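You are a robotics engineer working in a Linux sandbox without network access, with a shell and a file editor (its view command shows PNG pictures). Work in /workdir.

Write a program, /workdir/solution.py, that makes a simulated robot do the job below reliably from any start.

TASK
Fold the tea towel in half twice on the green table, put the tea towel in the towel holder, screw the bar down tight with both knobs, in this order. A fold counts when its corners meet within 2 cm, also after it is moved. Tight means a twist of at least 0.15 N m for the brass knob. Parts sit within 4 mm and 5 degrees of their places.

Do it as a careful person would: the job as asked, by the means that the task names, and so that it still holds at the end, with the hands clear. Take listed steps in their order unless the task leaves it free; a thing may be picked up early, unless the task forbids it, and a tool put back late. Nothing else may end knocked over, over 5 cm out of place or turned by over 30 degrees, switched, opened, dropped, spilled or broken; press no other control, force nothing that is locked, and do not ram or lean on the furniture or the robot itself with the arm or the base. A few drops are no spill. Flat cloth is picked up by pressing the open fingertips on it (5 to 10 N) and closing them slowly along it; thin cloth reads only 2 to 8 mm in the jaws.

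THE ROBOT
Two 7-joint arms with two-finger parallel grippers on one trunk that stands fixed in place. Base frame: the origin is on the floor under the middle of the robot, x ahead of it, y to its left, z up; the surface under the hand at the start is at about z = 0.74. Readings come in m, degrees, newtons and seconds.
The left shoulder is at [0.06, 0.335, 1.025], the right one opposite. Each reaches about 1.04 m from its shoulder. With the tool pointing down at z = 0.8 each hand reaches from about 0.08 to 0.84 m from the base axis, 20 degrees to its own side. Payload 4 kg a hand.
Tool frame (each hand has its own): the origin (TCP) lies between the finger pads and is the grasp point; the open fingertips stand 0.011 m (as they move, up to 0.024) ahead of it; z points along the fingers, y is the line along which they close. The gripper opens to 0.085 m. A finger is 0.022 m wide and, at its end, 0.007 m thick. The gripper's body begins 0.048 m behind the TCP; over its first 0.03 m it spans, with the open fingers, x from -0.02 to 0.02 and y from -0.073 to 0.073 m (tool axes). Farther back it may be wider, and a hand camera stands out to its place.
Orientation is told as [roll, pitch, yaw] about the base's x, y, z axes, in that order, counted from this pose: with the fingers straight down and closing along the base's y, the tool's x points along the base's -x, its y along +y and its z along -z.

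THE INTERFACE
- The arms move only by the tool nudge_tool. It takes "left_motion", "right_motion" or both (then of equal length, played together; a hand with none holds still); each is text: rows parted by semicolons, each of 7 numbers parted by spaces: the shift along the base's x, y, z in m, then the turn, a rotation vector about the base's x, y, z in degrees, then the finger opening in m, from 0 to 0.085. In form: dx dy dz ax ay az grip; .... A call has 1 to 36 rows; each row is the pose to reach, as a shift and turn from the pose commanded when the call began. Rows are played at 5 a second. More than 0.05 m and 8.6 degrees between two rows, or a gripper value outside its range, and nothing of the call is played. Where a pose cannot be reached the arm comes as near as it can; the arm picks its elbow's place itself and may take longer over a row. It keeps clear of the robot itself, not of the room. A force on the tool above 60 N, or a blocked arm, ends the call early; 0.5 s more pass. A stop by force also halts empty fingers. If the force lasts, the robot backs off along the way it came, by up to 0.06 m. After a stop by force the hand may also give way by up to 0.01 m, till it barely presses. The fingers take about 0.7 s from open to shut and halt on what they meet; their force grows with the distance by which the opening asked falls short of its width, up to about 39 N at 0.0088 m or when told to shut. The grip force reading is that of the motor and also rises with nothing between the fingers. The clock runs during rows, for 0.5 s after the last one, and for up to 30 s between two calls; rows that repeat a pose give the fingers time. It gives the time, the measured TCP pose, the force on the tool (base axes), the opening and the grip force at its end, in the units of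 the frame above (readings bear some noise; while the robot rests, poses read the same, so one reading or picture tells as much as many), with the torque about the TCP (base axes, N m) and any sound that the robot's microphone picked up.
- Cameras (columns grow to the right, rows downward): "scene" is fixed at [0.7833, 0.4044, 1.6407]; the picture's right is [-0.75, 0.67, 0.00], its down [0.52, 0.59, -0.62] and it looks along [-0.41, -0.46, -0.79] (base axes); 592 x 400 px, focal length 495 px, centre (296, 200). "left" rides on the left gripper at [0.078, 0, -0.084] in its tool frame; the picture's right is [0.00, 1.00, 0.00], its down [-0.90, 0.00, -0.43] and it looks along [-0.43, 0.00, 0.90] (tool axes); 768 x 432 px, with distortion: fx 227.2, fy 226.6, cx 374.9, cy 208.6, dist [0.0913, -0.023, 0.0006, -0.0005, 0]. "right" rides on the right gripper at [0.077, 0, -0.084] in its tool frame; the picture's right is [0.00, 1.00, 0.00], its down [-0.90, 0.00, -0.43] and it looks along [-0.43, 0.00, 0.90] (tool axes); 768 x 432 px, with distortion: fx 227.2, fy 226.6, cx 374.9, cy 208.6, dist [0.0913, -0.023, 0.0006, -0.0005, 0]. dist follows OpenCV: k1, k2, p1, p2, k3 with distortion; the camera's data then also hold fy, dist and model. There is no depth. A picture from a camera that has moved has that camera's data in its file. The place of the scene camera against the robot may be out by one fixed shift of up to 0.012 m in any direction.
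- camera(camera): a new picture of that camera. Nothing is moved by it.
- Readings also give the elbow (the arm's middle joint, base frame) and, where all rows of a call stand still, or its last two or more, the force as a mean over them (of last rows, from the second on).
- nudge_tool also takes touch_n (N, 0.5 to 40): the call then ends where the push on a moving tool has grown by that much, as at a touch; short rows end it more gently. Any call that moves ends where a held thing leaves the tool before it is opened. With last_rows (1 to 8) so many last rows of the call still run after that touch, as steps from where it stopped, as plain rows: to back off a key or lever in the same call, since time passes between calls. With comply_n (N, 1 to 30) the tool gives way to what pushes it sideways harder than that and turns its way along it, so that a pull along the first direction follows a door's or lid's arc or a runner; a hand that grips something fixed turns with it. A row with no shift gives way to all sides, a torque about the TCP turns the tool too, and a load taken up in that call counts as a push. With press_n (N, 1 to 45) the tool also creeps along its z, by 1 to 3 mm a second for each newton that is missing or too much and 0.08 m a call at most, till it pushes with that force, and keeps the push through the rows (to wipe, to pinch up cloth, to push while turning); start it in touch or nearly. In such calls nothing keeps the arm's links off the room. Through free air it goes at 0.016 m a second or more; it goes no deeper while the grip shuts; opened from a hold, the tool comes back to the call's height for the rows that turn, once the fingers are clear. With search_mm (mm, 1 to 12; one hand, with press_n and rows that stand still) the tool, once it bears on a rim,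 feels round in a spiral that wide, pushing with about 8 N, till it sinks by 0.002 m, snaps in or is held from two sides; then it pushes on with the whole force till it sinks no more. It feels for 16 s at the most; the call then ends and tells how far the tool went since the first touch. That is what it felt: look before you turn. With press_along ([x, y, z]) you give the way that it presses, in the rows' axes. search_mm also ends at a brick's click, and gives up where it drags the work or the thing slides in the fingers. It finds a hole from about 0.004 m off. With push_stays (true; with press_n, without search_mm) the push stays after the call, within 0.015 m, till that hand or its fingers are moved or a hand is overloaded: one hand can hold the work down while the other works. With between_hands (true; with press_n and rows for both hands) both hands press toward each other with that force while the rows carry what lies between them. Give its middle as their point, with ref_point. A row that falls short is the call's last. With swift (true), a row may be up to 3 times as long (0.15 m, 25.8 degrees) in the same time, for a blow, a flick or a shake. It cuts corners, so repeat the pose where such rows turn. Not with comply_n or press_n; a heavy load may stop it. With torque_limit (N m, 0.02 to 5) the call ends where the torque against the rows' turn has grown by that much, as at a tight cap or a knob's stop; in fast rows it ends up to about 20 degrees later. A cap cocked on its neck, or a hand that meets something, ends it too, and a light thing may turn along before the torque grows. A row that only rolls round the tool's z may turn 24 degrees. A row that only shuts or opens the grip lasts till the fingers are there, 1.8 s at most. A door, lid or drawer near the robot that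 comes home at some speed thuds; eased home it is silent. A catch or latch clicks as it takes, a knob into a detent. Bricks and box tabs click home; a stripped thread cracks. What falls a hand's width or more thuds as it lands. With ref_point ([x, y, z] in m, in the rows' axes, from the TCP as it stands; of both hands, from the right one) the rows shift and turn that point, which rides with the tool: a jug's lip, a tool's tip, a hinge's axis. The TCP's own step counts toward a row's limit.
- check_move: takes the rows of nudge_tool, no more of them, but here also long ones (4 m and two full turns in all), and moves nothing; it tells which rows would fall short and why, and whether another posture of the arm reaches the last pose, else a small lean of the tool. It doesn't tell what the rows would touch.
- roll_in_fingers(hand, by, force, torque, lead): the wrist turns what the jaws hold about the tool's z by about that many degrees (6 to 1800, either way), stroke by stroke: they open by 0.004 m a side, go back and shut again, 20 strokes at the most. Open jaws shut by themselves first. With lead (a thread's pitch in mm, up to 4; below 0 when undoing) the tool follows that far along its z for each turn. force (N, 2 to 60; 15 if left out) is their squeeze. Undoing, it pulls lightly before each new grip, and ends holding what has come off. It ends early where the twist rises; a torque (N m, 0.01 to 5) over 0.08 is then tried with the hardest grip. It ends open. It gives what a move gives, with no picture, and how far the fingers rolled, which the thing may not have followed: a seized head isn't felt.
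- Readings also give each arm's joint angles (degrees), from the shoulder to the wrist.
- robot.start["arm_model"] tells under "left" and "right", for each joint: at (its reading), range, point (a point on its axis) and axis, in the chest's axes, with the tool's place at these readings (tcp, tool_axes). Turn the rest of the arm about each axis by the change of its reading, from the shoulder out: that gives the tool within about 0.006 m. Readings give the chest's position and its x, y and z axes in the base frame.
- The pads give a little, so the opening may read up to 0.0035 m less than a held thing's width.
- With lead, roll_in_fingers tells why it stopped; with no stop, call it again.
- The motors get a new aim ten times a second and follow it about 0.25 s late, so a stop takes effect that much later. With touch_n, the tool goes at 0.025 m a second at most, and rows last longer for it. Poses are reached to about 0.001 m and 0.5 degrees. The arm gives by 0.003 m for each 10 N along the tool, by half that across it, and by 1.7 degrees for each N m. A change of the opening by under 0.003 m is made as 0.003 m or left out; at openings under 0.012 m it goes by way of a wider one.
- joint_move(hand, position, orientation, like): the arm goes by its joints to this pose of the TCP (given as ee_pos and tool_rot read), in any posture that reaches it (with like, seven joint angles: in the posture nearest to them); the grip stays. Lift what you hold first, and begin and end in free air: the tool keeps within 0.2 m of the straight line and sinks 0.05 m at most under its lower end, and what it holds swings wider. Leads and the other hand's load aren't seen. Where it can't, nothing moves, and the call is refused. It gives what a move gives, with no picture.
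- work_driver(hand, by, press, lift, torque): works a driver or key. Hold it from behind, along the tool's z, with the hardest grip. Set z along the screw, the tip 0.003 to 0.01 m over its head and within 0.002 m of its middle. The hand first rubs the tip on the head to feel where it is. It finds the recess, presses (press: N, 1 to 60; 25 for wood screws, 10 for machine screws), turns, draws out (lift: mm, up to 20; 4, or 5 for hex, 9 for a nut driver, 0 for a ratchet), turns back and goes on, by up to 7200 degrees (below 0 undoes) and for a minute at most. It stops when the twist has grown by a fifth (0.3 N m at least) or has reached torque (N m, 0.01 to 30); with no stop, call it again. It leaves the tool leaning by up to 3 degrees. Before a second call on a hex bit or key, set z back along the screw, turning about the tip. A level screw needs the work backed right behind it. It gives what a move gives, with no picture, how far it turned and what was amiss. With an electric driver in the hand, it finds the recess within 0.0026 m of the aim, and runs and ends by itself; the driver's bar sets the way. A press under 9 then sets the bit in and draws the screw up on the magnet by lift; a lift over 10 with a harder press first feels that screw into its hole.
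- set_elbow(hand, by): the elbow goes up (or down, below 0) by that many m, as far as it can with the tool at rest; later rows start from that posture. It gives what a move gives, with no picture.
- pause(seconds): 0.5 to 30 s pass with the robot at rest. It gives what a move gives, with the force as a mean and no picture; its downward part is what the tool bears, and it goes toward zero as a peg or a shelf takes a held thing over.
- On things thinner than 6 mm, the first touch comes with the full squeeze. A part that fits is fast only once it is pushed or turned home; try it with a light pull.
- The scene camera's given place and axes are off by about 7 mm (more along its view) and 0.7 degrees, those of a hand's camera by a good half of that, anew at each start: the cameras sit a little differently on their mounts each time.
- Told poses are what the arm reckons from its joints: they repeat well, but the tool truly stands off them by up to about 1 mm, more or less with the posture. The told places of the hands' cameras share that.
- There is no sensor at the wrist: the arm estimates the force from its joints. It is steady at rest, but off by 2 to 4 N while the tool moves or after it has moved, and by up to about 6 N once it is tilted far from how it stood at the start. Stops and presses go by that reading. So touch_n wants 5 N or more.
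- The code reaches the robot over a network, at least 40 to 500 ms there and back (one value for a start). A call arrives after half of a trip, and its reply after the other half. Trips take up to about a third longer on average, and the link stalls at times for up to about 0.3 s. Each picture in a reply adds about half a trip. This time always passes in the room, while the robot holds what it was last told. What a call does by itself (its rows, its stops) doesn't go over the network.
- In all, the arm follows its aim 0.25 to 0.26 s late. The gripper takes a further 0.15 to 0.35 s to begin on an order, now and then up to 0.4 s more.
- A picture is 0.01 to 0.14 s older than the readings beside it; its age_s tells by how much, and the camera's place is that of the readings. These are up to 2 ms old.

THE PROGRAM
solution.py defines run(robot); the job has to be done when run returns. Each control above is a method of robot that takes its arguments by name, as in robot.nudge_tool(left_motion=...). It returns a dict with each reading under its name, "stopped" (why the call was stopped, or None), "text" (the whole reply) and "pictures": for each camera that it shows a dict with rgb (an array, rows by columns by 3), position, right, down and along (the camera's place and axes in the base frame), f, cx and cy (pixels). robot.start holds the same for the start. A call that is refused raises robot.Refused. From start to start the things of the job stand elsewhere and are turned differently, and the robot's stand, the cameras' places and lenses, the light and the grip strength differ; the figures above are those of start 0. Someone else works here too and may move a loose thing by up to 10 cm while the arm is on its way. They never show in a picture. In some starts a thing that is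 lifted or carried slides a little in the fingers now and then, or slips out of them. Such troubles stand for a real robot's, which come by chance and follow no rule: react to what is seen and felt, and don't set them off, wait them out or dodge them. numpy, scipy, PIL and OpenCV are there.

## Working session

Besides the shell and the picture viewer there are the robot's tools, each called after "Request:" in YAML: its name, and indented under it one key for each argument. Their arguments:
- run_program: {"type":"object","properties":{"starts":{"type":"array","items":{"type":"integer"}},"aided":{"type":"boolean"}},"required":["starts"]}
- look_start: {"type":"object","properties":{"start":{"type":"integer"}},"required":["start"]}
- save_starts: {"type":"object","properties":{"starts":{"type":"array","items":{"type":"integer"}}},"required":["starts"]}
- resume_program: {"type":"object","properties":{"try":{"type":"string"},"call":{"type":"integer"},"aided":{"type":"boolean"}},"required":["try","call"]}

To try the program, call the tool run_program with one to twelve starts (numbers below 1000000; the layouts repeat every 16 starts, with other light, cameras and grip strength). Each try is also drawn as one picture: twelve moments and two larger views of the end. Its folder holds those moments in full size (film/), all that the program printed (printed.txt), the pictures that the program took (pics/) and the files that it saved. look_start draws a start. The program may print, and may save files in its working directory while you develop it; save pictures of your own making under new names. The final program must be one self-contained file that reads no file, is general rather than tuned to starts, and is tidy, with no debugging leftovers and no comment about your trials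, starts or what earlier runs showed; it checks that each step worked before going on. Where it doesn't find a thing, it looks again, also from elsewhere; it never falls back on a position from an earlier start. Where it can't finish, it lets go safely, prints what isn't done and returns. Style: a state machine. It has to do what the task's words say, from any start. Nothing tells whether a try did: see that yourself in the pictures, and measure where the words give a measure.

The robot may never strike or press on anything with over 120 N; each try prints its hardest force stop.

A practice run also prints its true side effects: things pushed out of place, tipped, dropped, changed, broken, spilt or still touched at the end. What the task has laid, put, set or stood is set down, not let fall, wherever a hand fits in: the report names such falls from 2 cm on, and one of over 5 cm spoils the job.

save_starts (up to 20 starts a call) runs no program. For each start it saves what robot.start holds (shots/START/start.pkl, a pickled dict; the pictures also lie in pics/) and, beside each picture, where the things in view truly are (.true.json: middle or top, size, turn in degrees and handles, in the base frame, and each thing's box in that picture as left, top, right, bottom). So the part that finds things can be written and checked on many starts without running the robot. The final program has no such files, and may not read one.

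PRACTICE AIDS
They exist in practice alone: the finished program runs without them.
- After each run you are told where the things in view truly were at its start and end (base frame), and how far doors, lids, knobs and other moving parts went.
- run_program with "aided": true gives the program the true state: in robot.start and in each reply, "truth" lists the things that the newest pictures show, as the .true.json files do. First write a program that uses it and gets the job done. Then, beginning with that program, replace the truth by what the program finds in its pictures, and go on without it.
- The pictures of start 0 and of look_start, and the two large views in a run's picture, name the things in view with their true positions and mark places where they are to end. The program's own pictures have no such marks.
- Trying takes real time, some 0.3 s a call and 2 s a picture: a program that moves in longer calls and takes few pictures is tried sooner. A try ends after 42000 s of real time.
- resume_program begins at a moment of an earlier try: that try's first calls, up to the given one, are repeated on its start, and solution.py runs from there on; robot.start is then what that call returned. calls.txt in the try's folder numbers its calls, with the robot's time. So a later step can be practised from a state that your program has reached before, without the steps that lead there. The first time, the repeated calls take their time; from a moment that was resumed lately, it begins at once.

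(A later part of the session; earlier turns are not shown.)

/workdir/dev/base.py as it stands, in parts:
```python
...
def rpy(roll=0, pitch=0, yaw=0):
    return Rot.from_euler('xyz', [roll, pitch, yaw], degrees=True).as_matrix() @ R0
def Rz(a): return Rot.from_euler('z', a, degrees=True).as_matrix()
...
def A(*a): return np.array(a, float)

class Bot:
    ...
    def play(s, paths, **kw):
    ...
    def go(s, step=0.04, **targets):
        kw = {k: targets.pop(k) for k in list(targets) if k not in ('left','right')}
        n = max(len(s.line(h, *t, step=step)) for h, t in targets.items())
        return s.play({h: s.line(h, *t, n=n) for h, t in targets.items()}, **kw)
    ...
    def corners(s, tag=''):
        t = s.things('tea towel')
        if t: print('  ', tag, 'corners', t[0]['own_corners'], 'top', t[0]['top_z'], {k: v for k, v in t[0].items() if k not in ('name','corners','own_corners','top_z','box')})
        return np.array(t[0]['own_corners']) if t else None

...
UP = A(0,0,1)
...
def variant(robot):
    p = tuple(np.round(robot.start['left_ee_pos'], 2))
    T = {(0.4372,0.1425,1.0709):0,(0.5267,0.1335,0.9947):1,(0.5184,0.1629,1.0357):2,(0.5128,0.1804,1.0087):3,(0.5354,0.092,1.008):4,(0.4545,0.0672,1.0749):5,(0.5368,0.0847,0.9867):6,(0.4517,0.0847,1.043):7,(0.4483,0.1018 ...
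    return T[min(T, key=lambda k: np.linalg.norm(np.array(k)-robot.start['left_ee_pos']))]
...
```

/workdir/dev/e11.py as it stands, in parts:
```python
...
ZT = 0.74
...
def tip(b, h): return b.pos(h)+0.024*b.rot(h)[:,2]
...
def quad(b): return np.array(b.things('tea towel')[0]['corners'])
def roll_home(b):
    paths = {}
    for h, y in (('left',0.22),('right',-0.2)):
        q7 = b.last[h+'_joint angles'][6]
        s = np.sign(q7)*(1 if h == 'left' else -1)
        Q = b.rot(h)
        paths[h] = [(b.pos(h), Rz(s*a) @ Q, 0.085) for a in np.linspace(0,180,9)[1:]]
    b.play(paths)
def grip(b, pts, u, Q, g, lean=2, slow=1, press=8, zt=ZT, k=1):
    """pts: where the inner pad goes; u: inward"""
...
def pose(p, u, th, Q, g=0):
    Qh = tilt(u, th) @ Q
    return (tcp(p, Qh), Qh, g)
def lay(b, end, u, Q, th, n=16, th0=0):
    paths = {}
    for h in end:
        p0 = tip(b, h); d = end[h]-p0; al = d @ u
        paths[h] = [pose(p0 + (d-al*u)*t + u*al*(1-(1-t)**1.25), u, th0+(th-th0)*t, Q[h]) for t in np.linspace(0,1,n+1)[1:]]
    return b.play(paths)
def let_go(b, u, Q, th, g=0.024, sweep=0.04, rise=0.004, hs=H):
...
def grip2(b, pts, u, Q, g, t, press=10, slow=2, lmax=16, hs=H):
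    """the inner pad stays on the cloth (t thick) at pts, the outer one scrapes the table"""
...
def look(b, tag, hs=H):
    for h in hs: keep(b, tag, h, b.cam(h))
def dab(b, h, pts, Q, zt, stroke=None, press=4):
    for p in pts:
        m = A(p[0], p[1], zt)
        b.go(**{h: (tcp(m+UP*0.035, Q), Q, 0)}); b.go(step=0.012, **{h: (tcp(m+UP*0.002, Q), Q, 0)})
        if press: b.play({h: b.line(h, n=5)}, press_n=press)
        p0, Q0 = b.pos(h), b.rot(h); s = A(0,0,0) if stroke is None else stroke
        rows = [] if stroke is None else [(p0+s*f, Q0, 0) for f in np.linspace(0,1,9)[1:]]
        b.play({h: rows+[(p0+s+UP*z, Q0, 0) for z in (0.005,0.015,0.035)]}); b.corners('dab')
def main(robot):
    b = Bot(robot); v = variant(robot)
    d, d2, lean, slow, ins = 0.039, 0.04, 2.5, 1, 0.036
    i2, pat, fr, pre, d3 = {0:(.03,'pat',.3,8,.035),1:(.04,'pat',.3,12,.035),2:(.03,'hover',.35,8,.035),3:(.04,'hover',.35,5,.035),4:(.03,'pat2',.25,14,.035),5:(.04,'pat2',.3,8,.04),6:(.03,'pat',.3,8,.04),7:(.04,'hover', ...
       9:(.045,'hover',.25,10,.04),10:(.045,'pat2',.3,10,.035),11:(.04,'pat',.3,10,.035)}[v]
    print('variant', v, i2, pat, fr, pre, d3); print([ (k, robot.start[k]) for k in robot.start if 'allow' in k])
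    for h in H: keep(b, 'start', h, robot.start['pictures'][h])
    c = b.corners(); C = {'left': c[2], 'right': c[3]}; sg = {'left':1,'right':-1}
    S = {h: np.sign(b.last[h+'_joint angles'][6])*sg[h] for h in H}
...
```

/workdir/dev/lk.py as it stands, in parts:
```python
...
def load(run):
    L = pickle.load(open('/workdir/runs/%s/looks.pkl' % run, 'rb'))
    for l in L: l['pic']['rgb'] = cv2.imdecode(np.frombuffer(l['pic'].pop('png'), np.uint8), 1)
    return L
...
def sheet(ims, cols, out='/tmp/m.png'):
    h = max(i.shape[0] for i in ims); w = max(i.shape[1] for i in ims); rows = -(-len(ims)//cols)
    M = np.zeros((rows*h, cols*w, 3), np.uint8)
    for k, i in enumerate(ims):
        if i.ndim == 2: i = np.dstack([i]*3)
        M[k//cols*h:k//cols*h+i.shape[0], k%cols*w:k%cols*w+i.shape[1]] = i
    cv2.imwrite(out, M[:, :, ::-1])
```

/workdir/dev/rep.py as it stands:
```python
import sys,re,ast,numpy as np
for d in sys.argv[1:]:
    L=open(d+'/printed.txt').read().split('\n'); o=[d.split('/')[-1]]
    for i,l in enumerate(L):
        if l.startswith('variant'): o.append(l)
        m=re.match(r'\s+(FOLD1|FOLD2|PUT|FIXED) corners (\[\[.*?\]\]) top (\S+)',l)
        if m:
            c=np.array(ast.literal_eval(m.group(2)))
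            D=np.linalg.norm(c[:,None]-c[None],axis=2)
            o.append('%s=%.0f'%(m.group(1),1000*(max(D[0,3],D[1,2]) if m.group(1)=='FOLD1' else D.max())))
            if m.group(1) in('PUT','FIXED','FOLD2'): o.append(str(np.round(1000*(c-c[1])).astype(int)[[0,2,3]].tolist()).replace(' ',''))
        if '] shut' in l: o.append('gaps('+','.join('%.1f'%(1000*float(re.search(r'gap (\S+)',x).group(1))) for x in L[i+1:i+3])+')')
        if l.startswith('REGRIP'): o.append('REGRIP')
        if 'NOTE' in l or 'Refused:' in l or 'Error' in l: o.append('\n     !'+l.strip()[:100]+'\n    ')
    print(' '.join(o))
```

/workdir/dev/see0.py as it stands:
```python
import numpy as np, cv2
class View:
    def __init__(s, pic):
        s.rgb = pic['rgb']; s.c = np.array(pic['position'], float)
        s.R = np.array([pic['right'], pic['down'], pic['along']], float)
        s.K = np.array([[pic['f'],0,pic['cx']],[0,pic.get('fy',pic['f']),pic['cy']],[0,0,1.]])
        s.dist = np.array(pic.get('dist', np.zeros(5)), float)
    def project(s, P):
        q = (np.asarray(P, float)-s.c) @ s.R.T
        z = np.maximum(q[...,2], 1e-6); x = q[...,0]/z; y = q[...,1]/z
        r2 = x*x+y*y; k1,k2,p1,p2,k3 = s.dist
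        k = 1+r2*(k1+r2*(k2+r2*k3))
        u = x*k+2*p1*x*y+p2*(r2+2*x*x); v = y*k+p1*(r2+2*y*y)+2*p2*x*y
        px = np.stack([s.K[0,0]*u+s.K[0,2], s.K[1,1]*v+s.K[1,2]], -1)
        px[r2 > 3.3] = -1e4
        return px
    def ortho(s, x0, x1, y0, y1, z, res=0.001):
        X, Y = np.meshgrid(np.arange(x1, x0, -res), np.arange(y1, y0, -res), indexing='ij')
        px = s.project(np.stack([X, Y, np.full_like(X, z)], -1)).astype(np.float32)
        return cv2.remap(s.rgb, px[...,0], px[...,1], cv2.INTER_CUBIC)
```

```bash
cd /workdir/dev; python3 - <<'EOF'
s = open('e11.py').read()
head = s[:s.index('def main(robot):')]
main = '''
def let_go2(b, u, Q, th, mode, hs=H):
    paths = {}
    for h in hs:
        p0 = tip(b, h); t = np.radians(th[h]); s, c = np.sin(t), np.cos(t)
        side = UP*s - u*c; back = UP*c + u*s
        g = {'up': 0.034, 'axis': 0.028, 'level': 0.03}[mode]
        rows = [pose(p0 + side*(gg-0.006)/2, u, th[h], Q[h], gg) for gg in (0.014, 0.022, g, g, g)]
        p1 = p0 + side*(g-0.006)/2
        if mode == 'up': rows += [pose(p1 + UP*z, u, th[h], Q[h], g) for z in (0.006,0.012,0.02,0.03,0.045,0.06)]; p2 = p1+UP*0.06
        if mode == 'axis': rows += [pose(p1 + back*z, u, th[h], Q[h], g) for z in (0.006,0.012,0.02,0.03,0.045,0.06)]; p2 = p1+back*0.06
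        if mode == 'level': rows += [pose(p1 + u*z + UP*z*0.25, u, th[h]*(1-(0 if h == 'left' else z/0.06)), Q[h], g) for z in (0.006,0.012,0.02,0.03,0.045,0.06)]; p2 = p1+u*0.06+UP*0.015
        t0 = 0 if (mode == 'level' and h == 'right') else th[h]
        rows += [pose(p2 + (p0+UP*0.11-p2)*f, u, t0*(1-f), Q[h], g) for f in np.linspace(0,1,7)[1:]]
        paths[h] = rows
    return b.play(paths)
def trailing(b):
    q = quad(b); q = q[np.argsort(-q[:,1])[:2]]; q = q[np.argsort(q[:,0])]; d = q[1]-q[0]
    a = np.degrees(np.arctan2(d[1], d[0])); print('   TRAIL', round(a,1), q.mean(0).round(3)); return a, q.mean(0)
def main(robot):
    b = Bot(robot); v = variant(robot)
    d, d2, lean, slow, ins = 0.039, 0.04, 2.5, 1, 0.036
    mode = ('old','up','axis','level')[v % 4]; fr, d3 = ((.3,.03),(.25,.03),(.3,.025))[v//4]; pre = 6
    i1, i2 = 0.038, 0.025
    print('variant', v, mode, fr, d3)
    c = b.corners(); C = {'left': c[2], 'right': c[3]}; sg = {'left':1,'right':-1}
    roll_home(b)
    # fold 1
    u = A(1,0,0); Q = {h: rpy(0,0,180+90*sg[h]) for h in H}
    grip(b, {h: C[h]+A(d,-ins*sg[h],0) for h in H}, u, Q, d+0.008, lean, slow)
    p = {h: tip(b,h) for h in H}; sh = 0.03; xp = 0.342; th = 17
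    o = b.play({h: [pose(A(p[h][0]+(xp-p[h][0])*t*t, p[h][1]+sh*min(1,1.5*t), ZT+0.2*t), u, 0, Q[h]) for t in np.linspace(0,1,13)[1:]] + [pose(A(xp+0.07*t, p[h][1]+sh, ZT+0.2), u, 0, Q[h]) for t in (0.25,0.5,0.75,1)] for h in H})
    c = b.corners('top')
    if o['stopped']: return
    far = {'left': c[1], 'right': c[0]}
    lay(b, {h: A(far[h][0]-d+0.008, far[h][1]-ins*sg[h], ZT+0.008) for h in H}, u, Q, th); b.corners('laid')
    let_go(b, u, Q, th); c = b.corners('FOLD1')
    q = quad(b); print(q.tolist())
    # fold 2
    xn, xf = q[:,0].min(), min(c[1][0], c[2][0]); Q = {h: rpy(0,0,180) for h in H}
    yl = min(c[0][1], c[3][1]); u = A(0,1,0)
    b.go(left=(A(xf-i2,0.17,0.9), Q['left'], 0.085), right=(A(xn+i1,yl,0.87), Q['right'], 0.085))
    grip2(b, {'left': A(xf-i2, yl, 0)+u*d2, 'right': A(xn+i1, yl, 0)+u*d2}, u, Q, d2+0.008, 0.0028, press=8, lmax=7)
    p = {h: tip(b,h) for h in H}; L = 0.1565-d2; pull = 0.055
    o = b.play({h: [pose(p[h]-u*pull*t+UP*(L+0.012)*t, u, 0, Q[h]) for t in np.linspace(0,1,10)[1:]] + [pose(p[h]-u*pull+u*0.07*t+UP*(L+0.012), u, 0, Q[h]) for t in np.linspace(0,1,5)[1:]] for h in H})
    look(b, 'top2'); c = b.corners('top2')
    if o['stopped']: return
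    low = (c[1]+c[2])/2
    dx = low[0]-i2-p['left'][0]+0.002; T = {'left': 40 if mode in ('axis','level') else 22, 'right': 22}
    paths = {}
    for h in H:
        p0 = tip(b, h); e = A(p[h][0]+dx, low[1], ZT+(0.013 if T[h] > 30 else 0.011))-u*(d2-0.003); D = e-p0; al = D @ u
        paths[h] = [pose(p0 + (D-al*u)*t + u*al*(1-(1-t)**1.25), u, T[h]*t, Q[h]) for t in np.linspace(0,1,13)[1:]]
    b.play(paths); b.corners('laid2')
    if mode == 'old': let_go(b, u, Q, 22)
    else: let_go2(b, u, Q, T, mode)
    look(b, 'fold2'); c = b.corners('FOLD2')
    q = quad(b); print(q.tolist())
    # transfer
    xn, xf = q[:,0].min(), c[:,0].min()
    ui = A(0,1,0); u = -ui; h = 'right'; hs = (h,)
    X = xn+(xf-xn)*fr; ye = q[:,1].min(); Qr = Q[h]
    b.go(left=(A(0.56,0.2,0.92), Q['left'], 0.085), right=(A(X,ye-0.02,0.87), Qr, 0.085)); look(b, 'pre3')
    b.go(left=(A(0.58,0.25,0.94), Q['left'], 0.085))
    th3 = -grip2(b, {h: A(X, ye, 0)+ui*d3}, ui, Q, d3+0.012, 0.005, hs=hs, lmax=16)
    P = tip(b,h); dx = 0.515-(xn+xf)/2
    o = b.play({h: [pose(P+u*0.05*t+A(dx*t,0,0.055*t), u, th3+(30-th3)*t, Qr) for t in np.linspace(0,1,9)[1:]]})
    c = b.corners('top3')
    if o['stopped']: return
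    X = P[0]+dx; yaw = -pre
    def at(y, z, th): return pose(A(X, y, z), Rz(yaw) @ u, th, Rz(yaw) @ Qr)
    b.go(step=0.015, right=at(-0.15, 0.80, 30)); b.go(left=(A(0.55,0.10,0.95), Q['left'], 0.085)); look(b, 'over', ('left',)); c = b.corners('over')
    a, m = trailing(b); yaw = np.clip(yaw-a, -30, 15)
    b.go(step=0.012, right=at(-0.22, 0.80, 30)); look(b, 'over2', ('left',)); c = b.corners('over2')
    a, m = trailing(b); yaw = np.clip(yaw-a, -30, 15); X += np.clip(0.515-m[0], -0.02, 0.02)
    ye = -0.22 + (-0.187-m[1])
    b.go(step=0.01, right=at(ye+0.02, 0.772, 25)); look(b, 'nearly', ('left',)); c = b.corners('nearly')
    a, m = trailing(b); yaw = np.clip(yaw-a, -30, 15)
    ye = ye+0.02 + min(0, -0.187-m[1])
    b.go(step=0.008, right=at(ye, 0.766, 25)); b.corners('laid3'); print('   YAW', yaw)
    let_go(b, Rz(yaw) @ u, {h: Rz(yaw) @ Qr}, 25, g=0.02, sweep=0.008, rise=0.008, hs=hs); c = b.corners('PUT'); trailing(b)
    print(quad(b).tolist())
    b.go(left=(A(0.45,0.25,0.97), Q['left'], 0.085), right=(A(0.49,-0.265,0.93), Qr, 0.085)); look(b, 'put', hs)
    for k in range(2):
        b.go(right=(A(c[1][0]-0.09,c[1][1]-0.02,0.86), Qr, 0.085)); look(b, 'corner3' if k == 0 else 'corner4', hs); c = b.corners('seen')
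        s = c[1:].mean(0)-c[0]; s[2] = 0
        if np.linalg.norm(s) < 0.01 and c[0,2]-c[1,2] < 0.012: break
        dab(b, h, [c[0]+A(-0.035,-0.03,0)], Qr, 0.752, stroke=s, press=3); c = b.corners('FIXED')
'''
open('e12.py','w').write(head+main)
EOF
cat base.py e12.py > ../solution.py; python3 -m py_compile ../solution.py
```

```text
(no output)
```

Request:
run_program:
  starts: [0,1,2,3,4,5,6,7,8,9,10,11]
  aided: true

```text
start 0: the program ran to its end; ended at 117 s after 52 calls; force stops 0; side effects: none; picture: runs/013_start0/film.png
truly, at the start (base frame, m): tea towel middle [0.585, 0.08, 0.741], its own corners [[0.802, -0.074, 0.741], [0.804, 0.237, 0.741], [0.366, 0.238, 0.741], [0.367, -0.077, 0.742]], 99% lying open; green table top [0.675, 0.29, 0.74], turned 90.0 degrees; towel holder top [0.515, -0.265, 0.748], turned -180.0 degrees; holder bar middle [0.5, -0.097, 0.748], turned -179.0 degrees; brass knob middle [0.718, -0.122, 0.749], turned 95.0 degrees; brass knob middle [0.749, -0.182, 0.749], turned 97.0 degrees; towel holder middle [0.515, -0.265, 0.772], turned -180.0 degrees
truly, at the end (base frame, m): tea towel middle [0.517, -0.25, 0.754], its own corners [[0.61, -0.174, 0.76], [0.609, -0.17, 0.749], [0.613, -0.171, 0.75], [0.609, -0.163, 0.76]], 25% lying open; green table top [0.675, 0.29, 0.74], turned 90.0 degrees; towel holder top [0.515, -0.265, 0.748], turned -180.0 degrees; holder bar middle [0.5, -0.097, 0.748], turned -179.0 degrees; brass knob middle [0.718, -0.122, 0.749], turned 95.0 degrees; brass knob middle [0.749, -0.182, 0.749], turned 97.0 degrees; towel holder middle [0.515, -0.265, 0.772], turned -180.0 degrees; yellow t-shirt middle [0.601, 0.53, 0.742], its own corners (two of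 the hem, then the upper outer ends) [[0.369, 0.364, 0.742], [0.369, 0.697, 0.742], [0.716, 0.783, 0.743], [0.716, 0.278, 0.743]], the middle of its top edge [0.804, 0.53, 0.742], 100% lying open

start 1: the program ran to its end; ended at 112 s after 48 calls; force stops 0; side effects: none; picture: runs/013_start1/film.png
truly, at the start (base frame, m): tea towel middle [0.585, 0.08, 0.741], its own corners [[0.802, -0.074, 0.741], [0.804, 0.237, 0.741], [0.366, 0.238, 0.741], [0.367, -0.077, 0.742]], 99% lying open; green table top [0.675, 0.29, 0.74], turned 90.0 degrees; towel holder top [0.515, -0.265, 0.748], turned -180.0 degrees; holder bar middle [0.517, -0.117, 0.748], turned 177.0 degrees; brass knob middle [0.743, -0.156, 0.749], turned 117.0 degrees; brass knob middle [0.714, -0.248, 0.749], turned 73.0 degrees; towel holder middle [0.515, -0.265, 0.772], turned -180.0 degrees
truly, at the end (base frame, m): tea towel middle [0.512, -0.247, 0.753], its own corners [[0.614, -0.173, 0.756], [0.608, -0.17, 0.749], [0.611, -0.167, 0.751], [0.613, -0.163, 0.758]], 26% lying open; green table top [0.675, 0.29, 0.74], turned 90.0 degrees; towel holder top [0.515, -0.265, 0.748], turned -180.0 degrees; holder bar middle [0.517, -0.117, 0.748], turned 177.0 degrees; brass knob middle [0.743, -0.156, 0.749], turned 117.0 degrees; brass knob middle [0.714, -0.248, 0.749], turned 73.0 degrees; towel holder middle [0.515, -0.265, 0.772], turned -180.0 degrees; yellow t-shirt middle [0.601, 0.53, 0.742], its own corners (two of the hem, then the upper outer ends) [[0.369, 0.364, 0.742], [0.369, 0.697, 0.742], [0.716, 0.783, 0.743], [0.716, 0.278, 0.743]], the middle of its top edge [0.804, 0.53, 0.742], 100% lying open; filter leaflet middle [0.648, -0.15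, 0.533], turned -90.0 degrees

start 2: the program ran to its end; ended at 111 s after 52 calls; force stops 0; side effects: none; picture: runs/013_start2/film.png
truly, at the start (base frame, m): tea towel middle [0.585, 0.08, 0.741], its own corners [[0.802, -0.074, 0.741], [0.804, 0.237, 0.741], [0.366, 0.238, 0.741], [0.367, -0.077, 0.742]], 99% lying open; green table top [0.675, 0.29, 0.74], turned 90.0 degrees; towel holder top [0.515, -0.265, 0.748], turned -180.0 degrees; holder bar middle [0.543, -0.095, 0.748], turned -180.0 degrees; brass knob middle [0.77, -0.172, 0.749], turned 67.0 degrees; brass knob middle [0.745, -0.125, 0.749], turned 75.0 degrees; towel holder middle [0.515, -0.265, 0.772], turned -180.0 degrees
truly, at the end (base frame, m): tea towel middle [0.523, -0.247, 0.754], its own corners [[0.62, -0.175, 0.771], [0.612, -0.168, 0.749], [0.616, -0.163, 0.751], [0.625, -0.163, 0.755]], 26% lying open; green table top [0.675, 0.29, 0.74], turned 90.0 degrees; towel holder top [0.515, -0.265, 0.748], turned -180.0 degrees; holder bar middle [0.543, -0.095, 0.748], turned -180.0 degrees; brass knob middle [0.77, -0.172, 0.749], turned 67.0 degrees; brass knob middle [0.745, -0.125, 0.749], turned 75.0 degrees; towel holder middle [0.515, -0.265, 0.772], turned -180.0 degrees; yellow t-shirt middle [0.601, 0.53, 0.742], its own corners (two of the hem, then the upper outer ends) [[0.369, 0.364, 0.742], [0.369, 0.697, 0.742], [0.716, 0.783, 0.743], [0.716, 0.278, 0.743]], the middle of its top edge [0.804, 0.53, 0.742], 100% lying open

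start 3: the program ran to its end; ended at 99 s after 48 calls; force stops 0; side effects: none; picture: runs/013_start3/film.png
truly, at the start (base frame, m): tea towel middle [0.585, 0.08, 0.741], its own corners [[0.802, -0.074, 0.741], [0.804, 0.237, 0.741], [0.366, 0.238, 0.741], [0.367, -0.077, 0.742]], 99% lying open; green table top [0.675, 0.29, 0.74], turned 90.0 degrees; towel holder top [0.515, -0.265, 0.748], turned -180.0 degrees; holder bar middle [0.512, -0.113, 0.748], turned 174.0 degrees; brass knob middle [0.746, -0.096, 0.749], turned 69.0 degrees; brass knob middle [0.712, -0.143, 0.749], turned 83.0 degrees; towel holder middle [0.515, -0.265, 0.772], turned -180.0 degrees; yellow t-shirt middle [0.601, 0.53, 0.742], its own corners (two of the hem, then the upper outer ends) [[0.369, 0.364, 0.742], [0.369, 0.697, 0.742], [0.716, 0.783, 0.743], [0.716, 0.278, 0.743]], the middle of its top edge [0.804, 0.53, 0.742], 100% lying open
truly, at the end (base frame, m): tea towel middle [0.518, -0.255, 0.752], its own corners [[0.62, -0.182, 0.758], [0.615, -0.177, 0.749], [0.619, -0.178, 0.751], [0.623, -0.179, 0.75]], 26% lying open; green table top [0.675, 0.29, 0.74], turned 90.0 degrees; towel holder top [0.515, -0.265, 0.748], turned -180.0 degrees; holder bar middle [0.512, -0.113, 0.748], turned 174.0 degrees; brass knob middle [0.746, -0.096, 0.749], turned 69.0 degrees; brass knob middle [0.712, -0.143, 0.749], turned 83.0 degrees; towel holder middle [0.515, -0.265, 0.772], turned -180.0 degrees; yellow t-shirt middle [0.601, 0.53, 0.742], its own corners (two of the hem, then the upper outer ends) [[0.369, 0.364, 0.742], [0.369, 0.697, 0.742], [0.716, 0.783, 0.743], [0.716, 0.278, 0.743]], the middle of its top edge [0.804, 0.53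, 0.742], 100% lying open

start 4: the program ran to its end; ended at 98 s after 38 calls; force stops 0; side effects: none; picture: runs/013_start4/film.png
truly, at the start (base frame, m): tea towel middle [0.585, 0.08, 0.741], its own corners [[0.802, -0.074, 0.741], [0.804, 0.237, 0.741], [0.366, 0.238, 0.741], [0.367, -0.077, 0.742]], 99% lying open; green table top [0.675, 0.29, 0.74], turned 90.0 degrees; towel holder top [0.515, -0.265, 0.748], turned -180.0 degrees; holder bar middle [0.514, -0.119, 0.748], turned -178.0 degrees; brass knob middle [0.726, -0.111, 0.749], turned 80.0 degrees; brass knob middle [0.754, -0.249, 0.749], turned 66.0 degrees; towel holder middle [0.515, -0.265, 0.772], turned -180.0 degrees
truly, at the end (base frame, m): tea towel middle [0.514, 0.097, 0.744], its own corners [[0.625, 0.149, 0.749], [0.626, 0.13, 0.741], [0.629, 0.128, 0.742], [0.634, 0.153, 0.747]], 28% lying open; green table top [0.675, 0.29, 0.74], turned 90.0 degrees; towel holder top [0.515, -0.265, 0.748], turned -180.0 degrees; holder bar middle [0.514, -0.119, 0.748], turned -178.0 degrees; brass knob middle [0.726, -0.111, 0.749], turned 80.0 degrees; brass knob middle [0.754, -0.249, 0.749], turned 66.0 degrees; towel holder middle [0.515, -0.265, 0.772], turned -180.0 degrees

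start 5: the program ran to its end; ended at 110 s after 48 calls; force stops 0; side effects: none; picture: runs/013_start5/film.png
truly, at the start (base frame, m): tea towel middle [0.585, 0.08, 0.741], its own corners [[0.802, -0.074, 0.741], [0.804, 0.237, 0.741], [0.366, 0.238, 0.741], [0.367, -0.077, 0.742]], 99% lying open; green table top [0.675, 0.29, 0.74], turned 90.0 degrees; towel holder top [0.515, -0.265, 0.748], turned -180.0 degrees; holder bar middle [0.515, -0.109, 0.748], turned -176.0 degrees; brass knob middle [0.759, -0.148, 0.749], turned 118.0 degrees; brass knob middle [0.72, -0.228, 0.749], turned 94.0 degrees; towel holder middle [0.515, -0.265, 0.772], turned -180.0 degrees
truly, at the end (base frame, m): tea towel middle [0.521, -0.248, 0.754], its own corners [[0.604, -0.167, 0.761], [0.601, -0.163, 0.756], [0.605, -0.163, 0.761], [0.602, -0.151, 0.773]], 25% lying open; green table top [0.675, 0.29, 0.74], turned 90.0 degrees; towel holder top [0.515, -0.265, 0.748], turned -180.0 degrees; holder bar middle [0.515, -0.109, 0.748], turned -176.0 degrees; brass knob middle [0.759, -0.148, 0.749], turned 118.0 degrees; brass knob middle [0.72, -0.228, 0.749], turned 94.0 degrees; towel holder middle [0.515, -0.265, 0.772], turned -180.0 degrees; yellow t-shirt middle [0.601, 0.53, 0.742], its own corners (two of the hem, then the upper outer ends) [[0.369, 0.364, 0.742], [0.369, 0.697, 0.742], [0.716, 0.783, 0.743], [0.716, 0.278, 0.743]], the middle of its top edge [0.804, 0.53, 0.742], 100% lying open

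start 6: the program ran to its end; ended at 125 s after 52 calls; force stops 0; side effects: none; picture: runs/013_start6/film.png
truly, at the start (base frame, m): tea towel middle [0.585, 0.08, 0.741], its own corners [[0.802, -0.075, 0.741], [0.804, 0.236, 0.741], [0.366, 0.237, 0.741], [0.367, -0.077, 0.742]], 99% lying open; green table top [0.675, 0.29, 0.74], turned 90.0 degrees; towel holder top [0.515, -0.265, 0.748], turned -180.0 degrees; holder bar middle [0.595, -0.1, 0.748], turned 180.0 degrees; brass knob middle [0.758, -0.15, 0.749], turned 63.0 degrees; brass knob middle [0.765, -0.226, 0.749], turned 62.0 degrees; towel holder middle [0.515, -0.265, 0.772], turned -180.0 degrees
truly, at the end (base frame, m): tea towel middle [0.525, -0.248, 0.756], its own corners [[0.613, -0.171, 0.769], [0.609, -0.17, 0.749], [0.616, -0.163, 0.749], [0.615, -0.153, 0.774]], 26% lying open; green table top [0.675, 0.29, 0.74], turned 90.0 degrees; towel holder top [0.515, -0.265, 0.748], turned -180.0 degrees; holder bar middle [0.595, -0.1, 0.748], turned 180.0 degrees; brass knob middle [0.758, -0.15, 0.749], turned 63.0 degrees; brass knob middle [0.765, -0.226, 0.749], turned 62.0 degrees; towel holder middle [0.515, -0.265, 0.772], turned -180.0 degrees; filter leaflet middle [0.648, -0.15, 0.533], turned -90.0 degrees; yellow t-shirt middle [0.601, 0.53, 0.742], its own corners (two of the hem, then the upper outer ends) [[0.37, 0.363, 0.742], [0.37, 0.696, 0.742], [0.716, 0.782, 0.743], [0.716, 0.278, 0.743]], the middle of its top edge [0.804, 0.53, 0.742], 100% lying open

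start 7: the program ran to its end; ended at 99 s after 42 calls; force stops 0; side effects: none; picture: runs/013_start7/film.png
truly, at the start (base frame, m): tea towel middle [0.585, 0.08, 0.741], its own corners [[0.802, -0.074, 0.741], [0.804, 0.237, 0.741], [0.366, 0.238, 0.741], [0.367, -0.077, 0.742]], 99% lying open; green table top [0.675, 0.29, 0.74], turned 90.0 degrees; towel holder top [0.515, -0.265, 0.748], turned -180.0 degrees; holder bar middle [0.5, -0.105, 0.748], turned -176.0 degrees; brass knob middle [0.695, -0.098, 0.749], turned 69.0 degrees; brass knob middle [0.712, -0.163, 0.749], turned 119.0 degrees; towel holder middle [0.515, -0.265, 0.772], turned -180.0 degrees
truly, at the end (base frame, m): tea towel middle [0.522, -0.245, 0.754], its own corners [[0.607, -0.168, 0.764], [0.606, -0.163, 0.762], [0.612, -0.164, 0.764], [0.613, -0.166, 0.765]], 24% lying open; green table top [0.675, 0.29, 0.74], turned 90.0 degrees; towel holder top [0.515, -0.265, 0.748], turned -180.0 degrees; holder bar middle [0.5, -0.105, 0.748], turned -176.0 degrees; brass knob middle [0.695, -0.098, 0.749], turned 69.0 degrees; brass knob middle [0.712, -0.163, 0.749], turned 119.0 degrees; towel holder middle [0.515, -0.265, 0.772], turned -180.0 degrees; yellow t-shirt middle [0.601, 0.53, 0.742], its own corners (two of the hem, then the upper outer ends) [[0.369, 0.364, 0.742], [0.369, 0.697, 0.742], [0.716, 0.783, 0.743], [0.716, 0.278, 0.743]], the middle of its top edge [0.804, 0.53, 0.742], 100% lying open

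start 8: the program ran to its end; ended at 102 s after 42 calls; force stops 0; side effects: none; picture: runs/013_start8/film.png
truly, at the start (base frame, m): tea towel middle [0.585, 0.08, 0.741], its own corners [[0.802, -0.074, 0.741], [0.804, 0.237, 0.741], [0.366, 0.238, 0.741], [0.367, -0.077, 0.742]], 99% lying open; green table top [0.675, 0.29, 0.74], turned 90.0 degrees; towel holder top [0.515, -0.265, 0.748], turned -180.0 degrees; holder bar middle [0.523, -0.123, 0.748], turned -177.0 degrees; brass knob middle [0.709, -0.113, 0.749], turned 72.0 degrees; brass knob middle [0.7, -0.247, 0.749], turned 90.0 degrees; towel holder middle [0.515, -0.265, 0.772], turned -180.0 degrees
truly, at the end (base frame, m): tea towel middle [0.513, -0.252, 0.752], its own corners [[0.618, -0.183, 0.754], [0.609, -0.174, 0.749], [0.614, -0.175, 0.751], [0.621, -0.175, 0.753]], 26% lying open; green table top [0.675, 0.29, 0.74], turned 90.0 degrees; towel holder top [0.515, -0.265, 0.748], turned -180.0 degrees; holder bar middle [0.523, -0.123, 0.748], turned -177.0 degrees; brass knob middle [0.709, -0.113, 0.749], turned 72.0 degrees; brass knob middle [0.7, -0.247, 0.749], turned 90.0 degrees; towel holder middle [0.515, -0.265, 0.772], turned -180.0 degrees; yellow t-shirt middle [0.601, 0.53, 0.742], its own corners (two of the hem, then the upper outer ends) [[0.369, 0.364, 0.742], [0.369, 0.697, 0.742], [0.716, 0.783, 0.743], [0.716, 0.278, 0.743]], the middle of its top edge [0.804, 0.53, 0.742], 100% lying open

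start 9: the program ran to its end; ended at 103 s after 43 calls; force stops 0; side effects: none; picture: runs/013_start9/film.png
truly, at the start (base frame, m): tea towel middle [0.585, 0.08, 0.741], its own corners [[0.802, -0.074, 0.741], [0.804, 0.237, 0.741], [0.366, 0.238, 0.741], [0.367, -0.077, 0.742]], 99% lying open; green table top [0.675, 0.29, 0.74], turned 90.0 degrees; towel holder top [0.515, -0.265, 0.748], turned -180.0 degrees; holder bar middle [0.51, -0.115, 0.748], turned 176.0 degrees; brass knob middle [0.697, -0.125, 0.749], turned 91.0 degrees; brass knob middle [0.704, -0.26, 0.749], turned 120.0 degrees; towel holder middle [0.515, -0.265, 0.772], turned -180.0 degrees
truly, at the end (base frame, m): tea towel middle [0.513, 0.075, 0.745], its own corners [[0.615, 0.136, 0.748], [0.622, 0.133, 0.741], [0.626, 0.13, 0.742], [0.623, 0.147, 0.75]], 27% lying open; green table top [0.675, 0.29, 0.74], turned 90.0 degrees; towel holder top [0.515, -0.265, 0.748], turned -180.0 degrees; holder bar middle [0.51, -0.115, 0.748], turned 176.0 degrees; brass knob middle [0.697, -0.125, 0.749], turned 91.0 degrees; brass knob middle [0.704, -0.26, 0.749], turned 120.0 degrees; yellow t-shirt middle [0.601, 0.53, 0.742], its own corners (two of the hem, then the upper outer ends) [[0.369, 0.364, 0.742], [0.369, 0.697, 0.742], [0.716, 0.783, 0.743], [0.716, 0.278, 0.743]], the middle of its top edge [0.804, 0.53, 0.742], 100% lying open; towel holder middle [0.515, -0.265, 0.772], turned -180.0 degrees

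start 10: the program ran to its end; ended at 105 s after 52 calls; force stops 0; side effects: none; picture: runs/013_start10/film.png
truly, at the start (base frame, m): tea towel middle [0.585, 0.08, 0.741], its own corners [[0.802, -0.074, 0.741], [0.804, 0.237, 0.741], [0.366, 0.238, 0.741], [0.367, -0.077, 0.742]], 99% lying open; green table top [0.675, 0.29, 0.74], turned 90.0 degrees; towel holder top [0.515, -0.265, 0.748], turned -180.0 degrees; holder bar middle [0.52, -0.095, 0.748], turned 179.0 degrees; brass knob middle [0.736, -0.152, 0.749], turned 123.0 degrees; brass knob middle [0.731, -0.215, 0.749], turned 84.0 degrees; towel holder middle [0.515, -0.265, 0.772], turned -180.0 degrees
truly, at the end (base frame, m): tea towel middle [0.526, -0.251, 0.752], its own corners [[0.618, -0.172, 0.757], [0.617, -0.171, 0.749], [0.621, -0.163, 0.751], [0.619, -0.163, 0.761]], 27% lying open; green table top [0.675, 0.29, 0.74], turned 90.0 degrees; towel holder top [0.515, -0.265, 0.748], turned -180.0 degrees; holder bar middle [0.52, -0.095, 0.748], turned 179.0 degrees; brass knob middle [0.736, -0.152, 0.749], turned 123.0 degrees; brass knob middle [0.731, -0.215, 0.749], turned 84.0 degrees; towel holder middle [0.515, -0.265, 0.772], turned -180.0 degrees; yellow t-shirt middle [0.601, 0.53, 0.742], its own corners (two of the hem, then the upper outer ends) [[0.369, 0.364, 0.742], [0.369, 0.697, 0.742], [0.716, 0.783, 0.743], [0.716, 0.278, 0.743]], the middle of its top edge [0.804, 0.53, 0.742], 100% lying open

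start 11: the program ran to its end; ended at 75 s after 29 calls; force stops 0; side effects: none; picture: runs/013_start11/film.png
truly, at the start (base frame, m): tea towel middle [0.585, 0.08, 0.741], its own corners [[0.802, -0.075, 0.741], [0.804, 0.236, 0.741], [0.366, 0.237, 0.741], [0.367, -0.077, 0.742]], 99% lying open; green table top [0.675, 0.29, 0.74], turned 90.0 degrees; towel holder top [0.515, -0.265, 0.748], turned -180.0 degrees; holder bar middle [0.497, -0.12, 0.748], turned 176.0 degrees; brass knob middle [0.702, -0.129, 0.749], turned 77.0 degrees; brass knob middle [0.727, -0.228, 0.749], turned 67.0 degrees; towel holder middle [0.515, -0.265, 0.772], turned -180.0 degrees
truly, at the end (base frame, m): tea towel middle [0.523, 0.073, 0.743], its own corners [[0.628, 0.13, 0.759], [0.63, 0.143, 0.741], [0.634, 0.141, 0.742], [0.634, 0.142, 0.745]], 26% lying open; green table top [0.675, 0.29, 0.74], turned 90.0 degrees; towel holder top [0.515, -0.265, 0.748], turned -180.0 degrees; holder bar middle [0.497, -0.12, 0.748], turned 176.0 degrees; brass knob middle [0.702, -0.129, 0.749], turned 77.0 degrees; brass knob middle [0.727, -0.228, 0.749], turned 67.0 degrees; towel holder middle [0.515, -0.265, 0.772], turned -180.0 degrees; yellow t-shirt middle [0.601, 0.53, 0.742], its own corners (two of the hem, then the upper outer ends) [[0.37, 0.363, 0.742], [0.37, 0.696, 0.742], [0.716, 0.782, 0.743], [0.716, 0.278, 0.743]], the middle of its top edge [0.804, 0.53, 0.742], 100% lying open
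```

```bash
cd /workdir/dev; python3 rep.py ../runs/013_start{0,1,2,3,4,5,6,7,8,9,10,11} | cut -c5-260; for s in 0 1 2 3 5 6 7 8 10; do echo $s $(grep -E "TRAIL|YAW" ../runs/013_start$s/printed.txt | tr -s ' '); done; cat > st.py <<'EOF'
import sys, lk, numpy as np, cv2
from see0 import *
run = sys.argv[1]; S = [int(a) for a in sys.argv[2:]] or range(12)
ims=[]
for s in S:
    L = lk.load('%s_start%d'%(run,s)); r=0.001
    try:
        c = np.array([t for t in lk.get(L,'pre3','left')['truth'] if t['name']=='tea towel'][0]['centre']); y=c[1]
        o = View(lk.get(L,'pre3','left')['pic']).ortho(0.38,0.67,y-0.115,y+0.115,0.746,r)
        o2 = View(lk.get(L,'fold2','right')['pic']).ortho(0.38,0.67,y-0.115,y+0.115,0.746,r)
        o[170:]=o2[170:]
    except Exception as e: o = np.zeros((10,10,3),np.uint8)
    cv2.putText(o,str(s),(5,20),0,0.7,(0,0,0),2); ims.append(o)
for s in S:
    L = lk.load('%s_start%d'%(run,s))
    try: o = View(lk.get(L,'put','right')['pic']).ortho(0.37,0.66,-0.38,-0.15,0.754,r)
    except: o = np.zeros((10,10,3),np.uint8)
    cv2.putText(o,str(s),(5,20),0,0.7,(0,0,0),2); ims.append(o)
lk.sheet(ims,6)
EOF
python3 st.py 013
```

```text
start0 variant 0 old 0.3 0.03 gaps(2.4,2.4) FOLD1=10 gaps(6.1,4.8) FOLD2=11 [[-2,-7,8],[4,-3,1],[3,1,9]] gaps(84.8,7.2) PUT=40 [[9,-39,5],[5,-3,2],[4,-3,10]] FIXED=14 [[1,-7,12],[4,-1,1],[0,7,11]] FIXED=13 [[1,-4,11],[4,-1,1],[0,7,11]]
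start1 variant 1 up 0.3 0.03 gaps(2.4,2.8) FOLD1=13 gaps(6.0,6.8) FOLD2=9 [[1,-6,7],[3,-2,1],[3,2,7]] gaps(85.2,3.6) PUT=30 [[-4,-27,7],[3,0,2],[4,2,9]] FIXED=12 [[6,-3,7],[3,3,2],[5,7,9]]
start2 variant 2 axis 0.3 0.03 gaps(2.4,2.4) FOLD1=12 gaps(8.0,4.8) FOLD2=20 [[-3,-7,18],[4,-2,1],[6,0,8]] gaps(85.2,6.8) PUT=38 [[-6,-31,22],[4,-2,2],[7,-3,7]] FIXED=23 [[7,-9,20],[4,5,2],[12,5,5]] FIXED=24 [[8,-7,22],[4,5,2],[13,5,6]]
start3 variant 3 level 0.3 0.03 gaps(2.3,2.6) FOLD1=12 gaps(7.6,7.3) FOLD2=13 [[5,-9,8],[4,-1,1],[8,0,1]] gaps(84.8,8.9) PUT=18 [[9,-14,7],[4,-1,1],[8,-3,1]] FIXED=11 [[5,-5,9],[4,-1,2],[8,-2,1]]
start4 variant 4 old 0.25 0.03 gaps(2.7,2.4) FOLD1=12 gaps(6.0,3.6) FOLD2=26 [[-1,19,8],[3,-2,1],[8,23,6]] gaps(84.8,0.0) 
 !NOTE right hand out of reach, approached as far as the arm can: row 30 (row 30: joint 4, 6 at its en
 
 !Refused: row 1 steps farther than a row can; nothing moved

start5 variant 5 up 0.25 0.03 gaps(3.6,2.7) FOLD1=11 gaps(7.2,8.4) FOLD2=11 [[2,-9,6],[4,-2,1],[6,-1,6]] gaps(85.3,3.6) PUT=30 [[8,-29,0],[5,-1,1],[7,-1,3]] FIXED=21 [[3,-4,5],[4,0,5],[1,12,17]]
start6 variant 6 axis 0.25 0.03 gaps(2.9,2.9) FOLD1=11 gaps(7.9,2.9) FOLD2=24 [[-14,-13,13],[5,-5,1],[5,-4,14]] gaps(85.2,4.8) PUT=35 [[-8,-33,8],[4,-3,1],[4,-4,15]] FIXED=24 [[1,-7,17],[6,7,1],[6,9,21]] FIXED=31 [[4,-1,20],[7,7,0],[6,17,25]]
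start7 variant 7 level 0.25 0.03 gaps(2.5,2.5) FOLD1=11 gaps(6.8,4.0) FOLD2=15 [[-8,-1,8],[5,-3,1],[3,1,2]] gaps(85.3,2.8) PUT=8 [[1,-5,2],[6,-1,2],[7,-3,3]]
start8 variant 8 old 0.3 0.025 gaps(2.3,2.3) FOLD1=14 gaps(7.6,6.9) FOLD2=12 [[5,-7,6],[4,-2,1],[11,1,5]] gaps(85.1,5.0) PUT=14 [[9,-9,5],[5,-1,2],[12,-1,4]]
start9 variant 9 up 0.3 0.025 gaps(2.3,2.3) FOLD1=12 gaps(6.0,3.9) FOLD2=19 [[-10,8,9],[3,-3,1],[1,14,9]] gaps(85.3,0.0) 
 !NOTE right hand out of reach, approached as far as the arm can: row 32 (row 32: joint 4 at its end (
 
 !NOTE right hand out of reach, approached as far as the arm can: row 1 (row 1: joint 4 at its end (1 
 PUT=19 [[-7,3,7],[4,-3,1],[1,14,9]]
start10 variant 10 axis 0.3 0.025 gaps(2.3,2.3) FOLD1=13 gaps(9.9,3.6) FOLD2=16 [[-10,-9,8],[3,-2,2],[4,-2,9]] gaps(85.1,2.0) PUT=40 [[-2,-39,7],[4,-1,1],[2,-1,10]] FIXED=14 [[2,-5,8],[4,8,2],[3,8,10]] FIXED=15 [[1,-1,8],[4,8,2],[2,8,12]]
start11 variant 11 level 0.3 0.025 gaps(2.4,2.4) FOLD1=11 gaps(6.7,4.0) FOLD2=22 [[-5,-10,19],[4,-2,1],[4,-1,5]] gaps(85.1,3.5) 
 !NOTE stopped in row 4 (right hand): the held thing left the tool; the commanded pose is now the meas

0 TRAIL 5.3 [ 0.508 -0.015 0.745] TRAIL 0.8 [ 0.517 -0.084 0.761] TRAIL -0.3 [ 0.516 -0.164 0.76 ] YAW -11.84127692898754 TRAIL 1.4 [ 0.515 -0.176 0.75 ]
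1 TRAIL -5.0 [ 0.519 -0.044 0.742] TRAIL -3.2 [ 0.513 -0.105 0.76 ] TRAIL 3.7 [ 0.5 -0.159 0.764] YAW -1.5595876378751408 TRAIL 4.7 [ 0.503 -0.177 0.754]
2 TRAIL 7.0 [ 0.499 -0.022 0.744] TRAIL 3.4 [ 0.506 -0.092 0.761] TRAIL 5.3 [ 0.506 -0.161 0.762] YAW -21.70246382430173 TRAIL 5.3 [ 0.511 -0.181 0.752]
3 TRAIL 2.3 [ 0.512 -0.037 0.742] TRAIL 0.5 [ 0.516 -0.102 0.758] TRAIL 0.0 [ 0.516 -0.163 0.76 ] YAW -8.824981169115533 TRAIL 0.0 [ 0.515 -0.18 0.75 ]
5 TRAIL 12.6 [ 0.483 -0.025 0.744] TRAIL 5.2 [ 0.497 -0.093 0.76 ] TRAIL 7.6 [ 0.504 -0.161 0.762] YAW -30.0 TRAIL 6.7 [ 0.514 -0.175 0.754]
6 TRAIL 10.5 [ 0.476 -0.012 0.742] TRAIL 6.9 [ 0.486 -0.079 0.746] TRAIL 5.3 [ 0.5 -0.162 0.761] YAW -28.701332096608986 TRAIL 4.8 [ 0.506 -0.182 0.75 ]
7 TRAIL 10.5 [ 0.492 -0.03 0.742] TRAIL 7.6 [ 0.496 -0.098 0.758] TRAIL 9.6 [ 0.502 -0.164 0.763] YAW -30.0 TRAIL 8.9 [ 0.506 -0.18 0.756]
8 TRAIL 4.6 [ 0.512 -0.035 0.742] TRAIL -1.8 [ 0.521 -0.103 0.756] TRAIL 1.0 [ 0.511 -0.16 0.767] YAW -9.80271730900857 TRAIL 1.8 [ 0.51 -0.178 0.751]
10 TRAIL 7.9 [ 0.499 -0.009 0.742] TRAIL 5.0 [ 0.506 -0.076 0.756] TRAIL 4.3 [ 0.512 -0.162 0.76 ] YAW -23.18692376782775 TRAIL 4.9 [ 0.515 -0.181 0.75 ]
```

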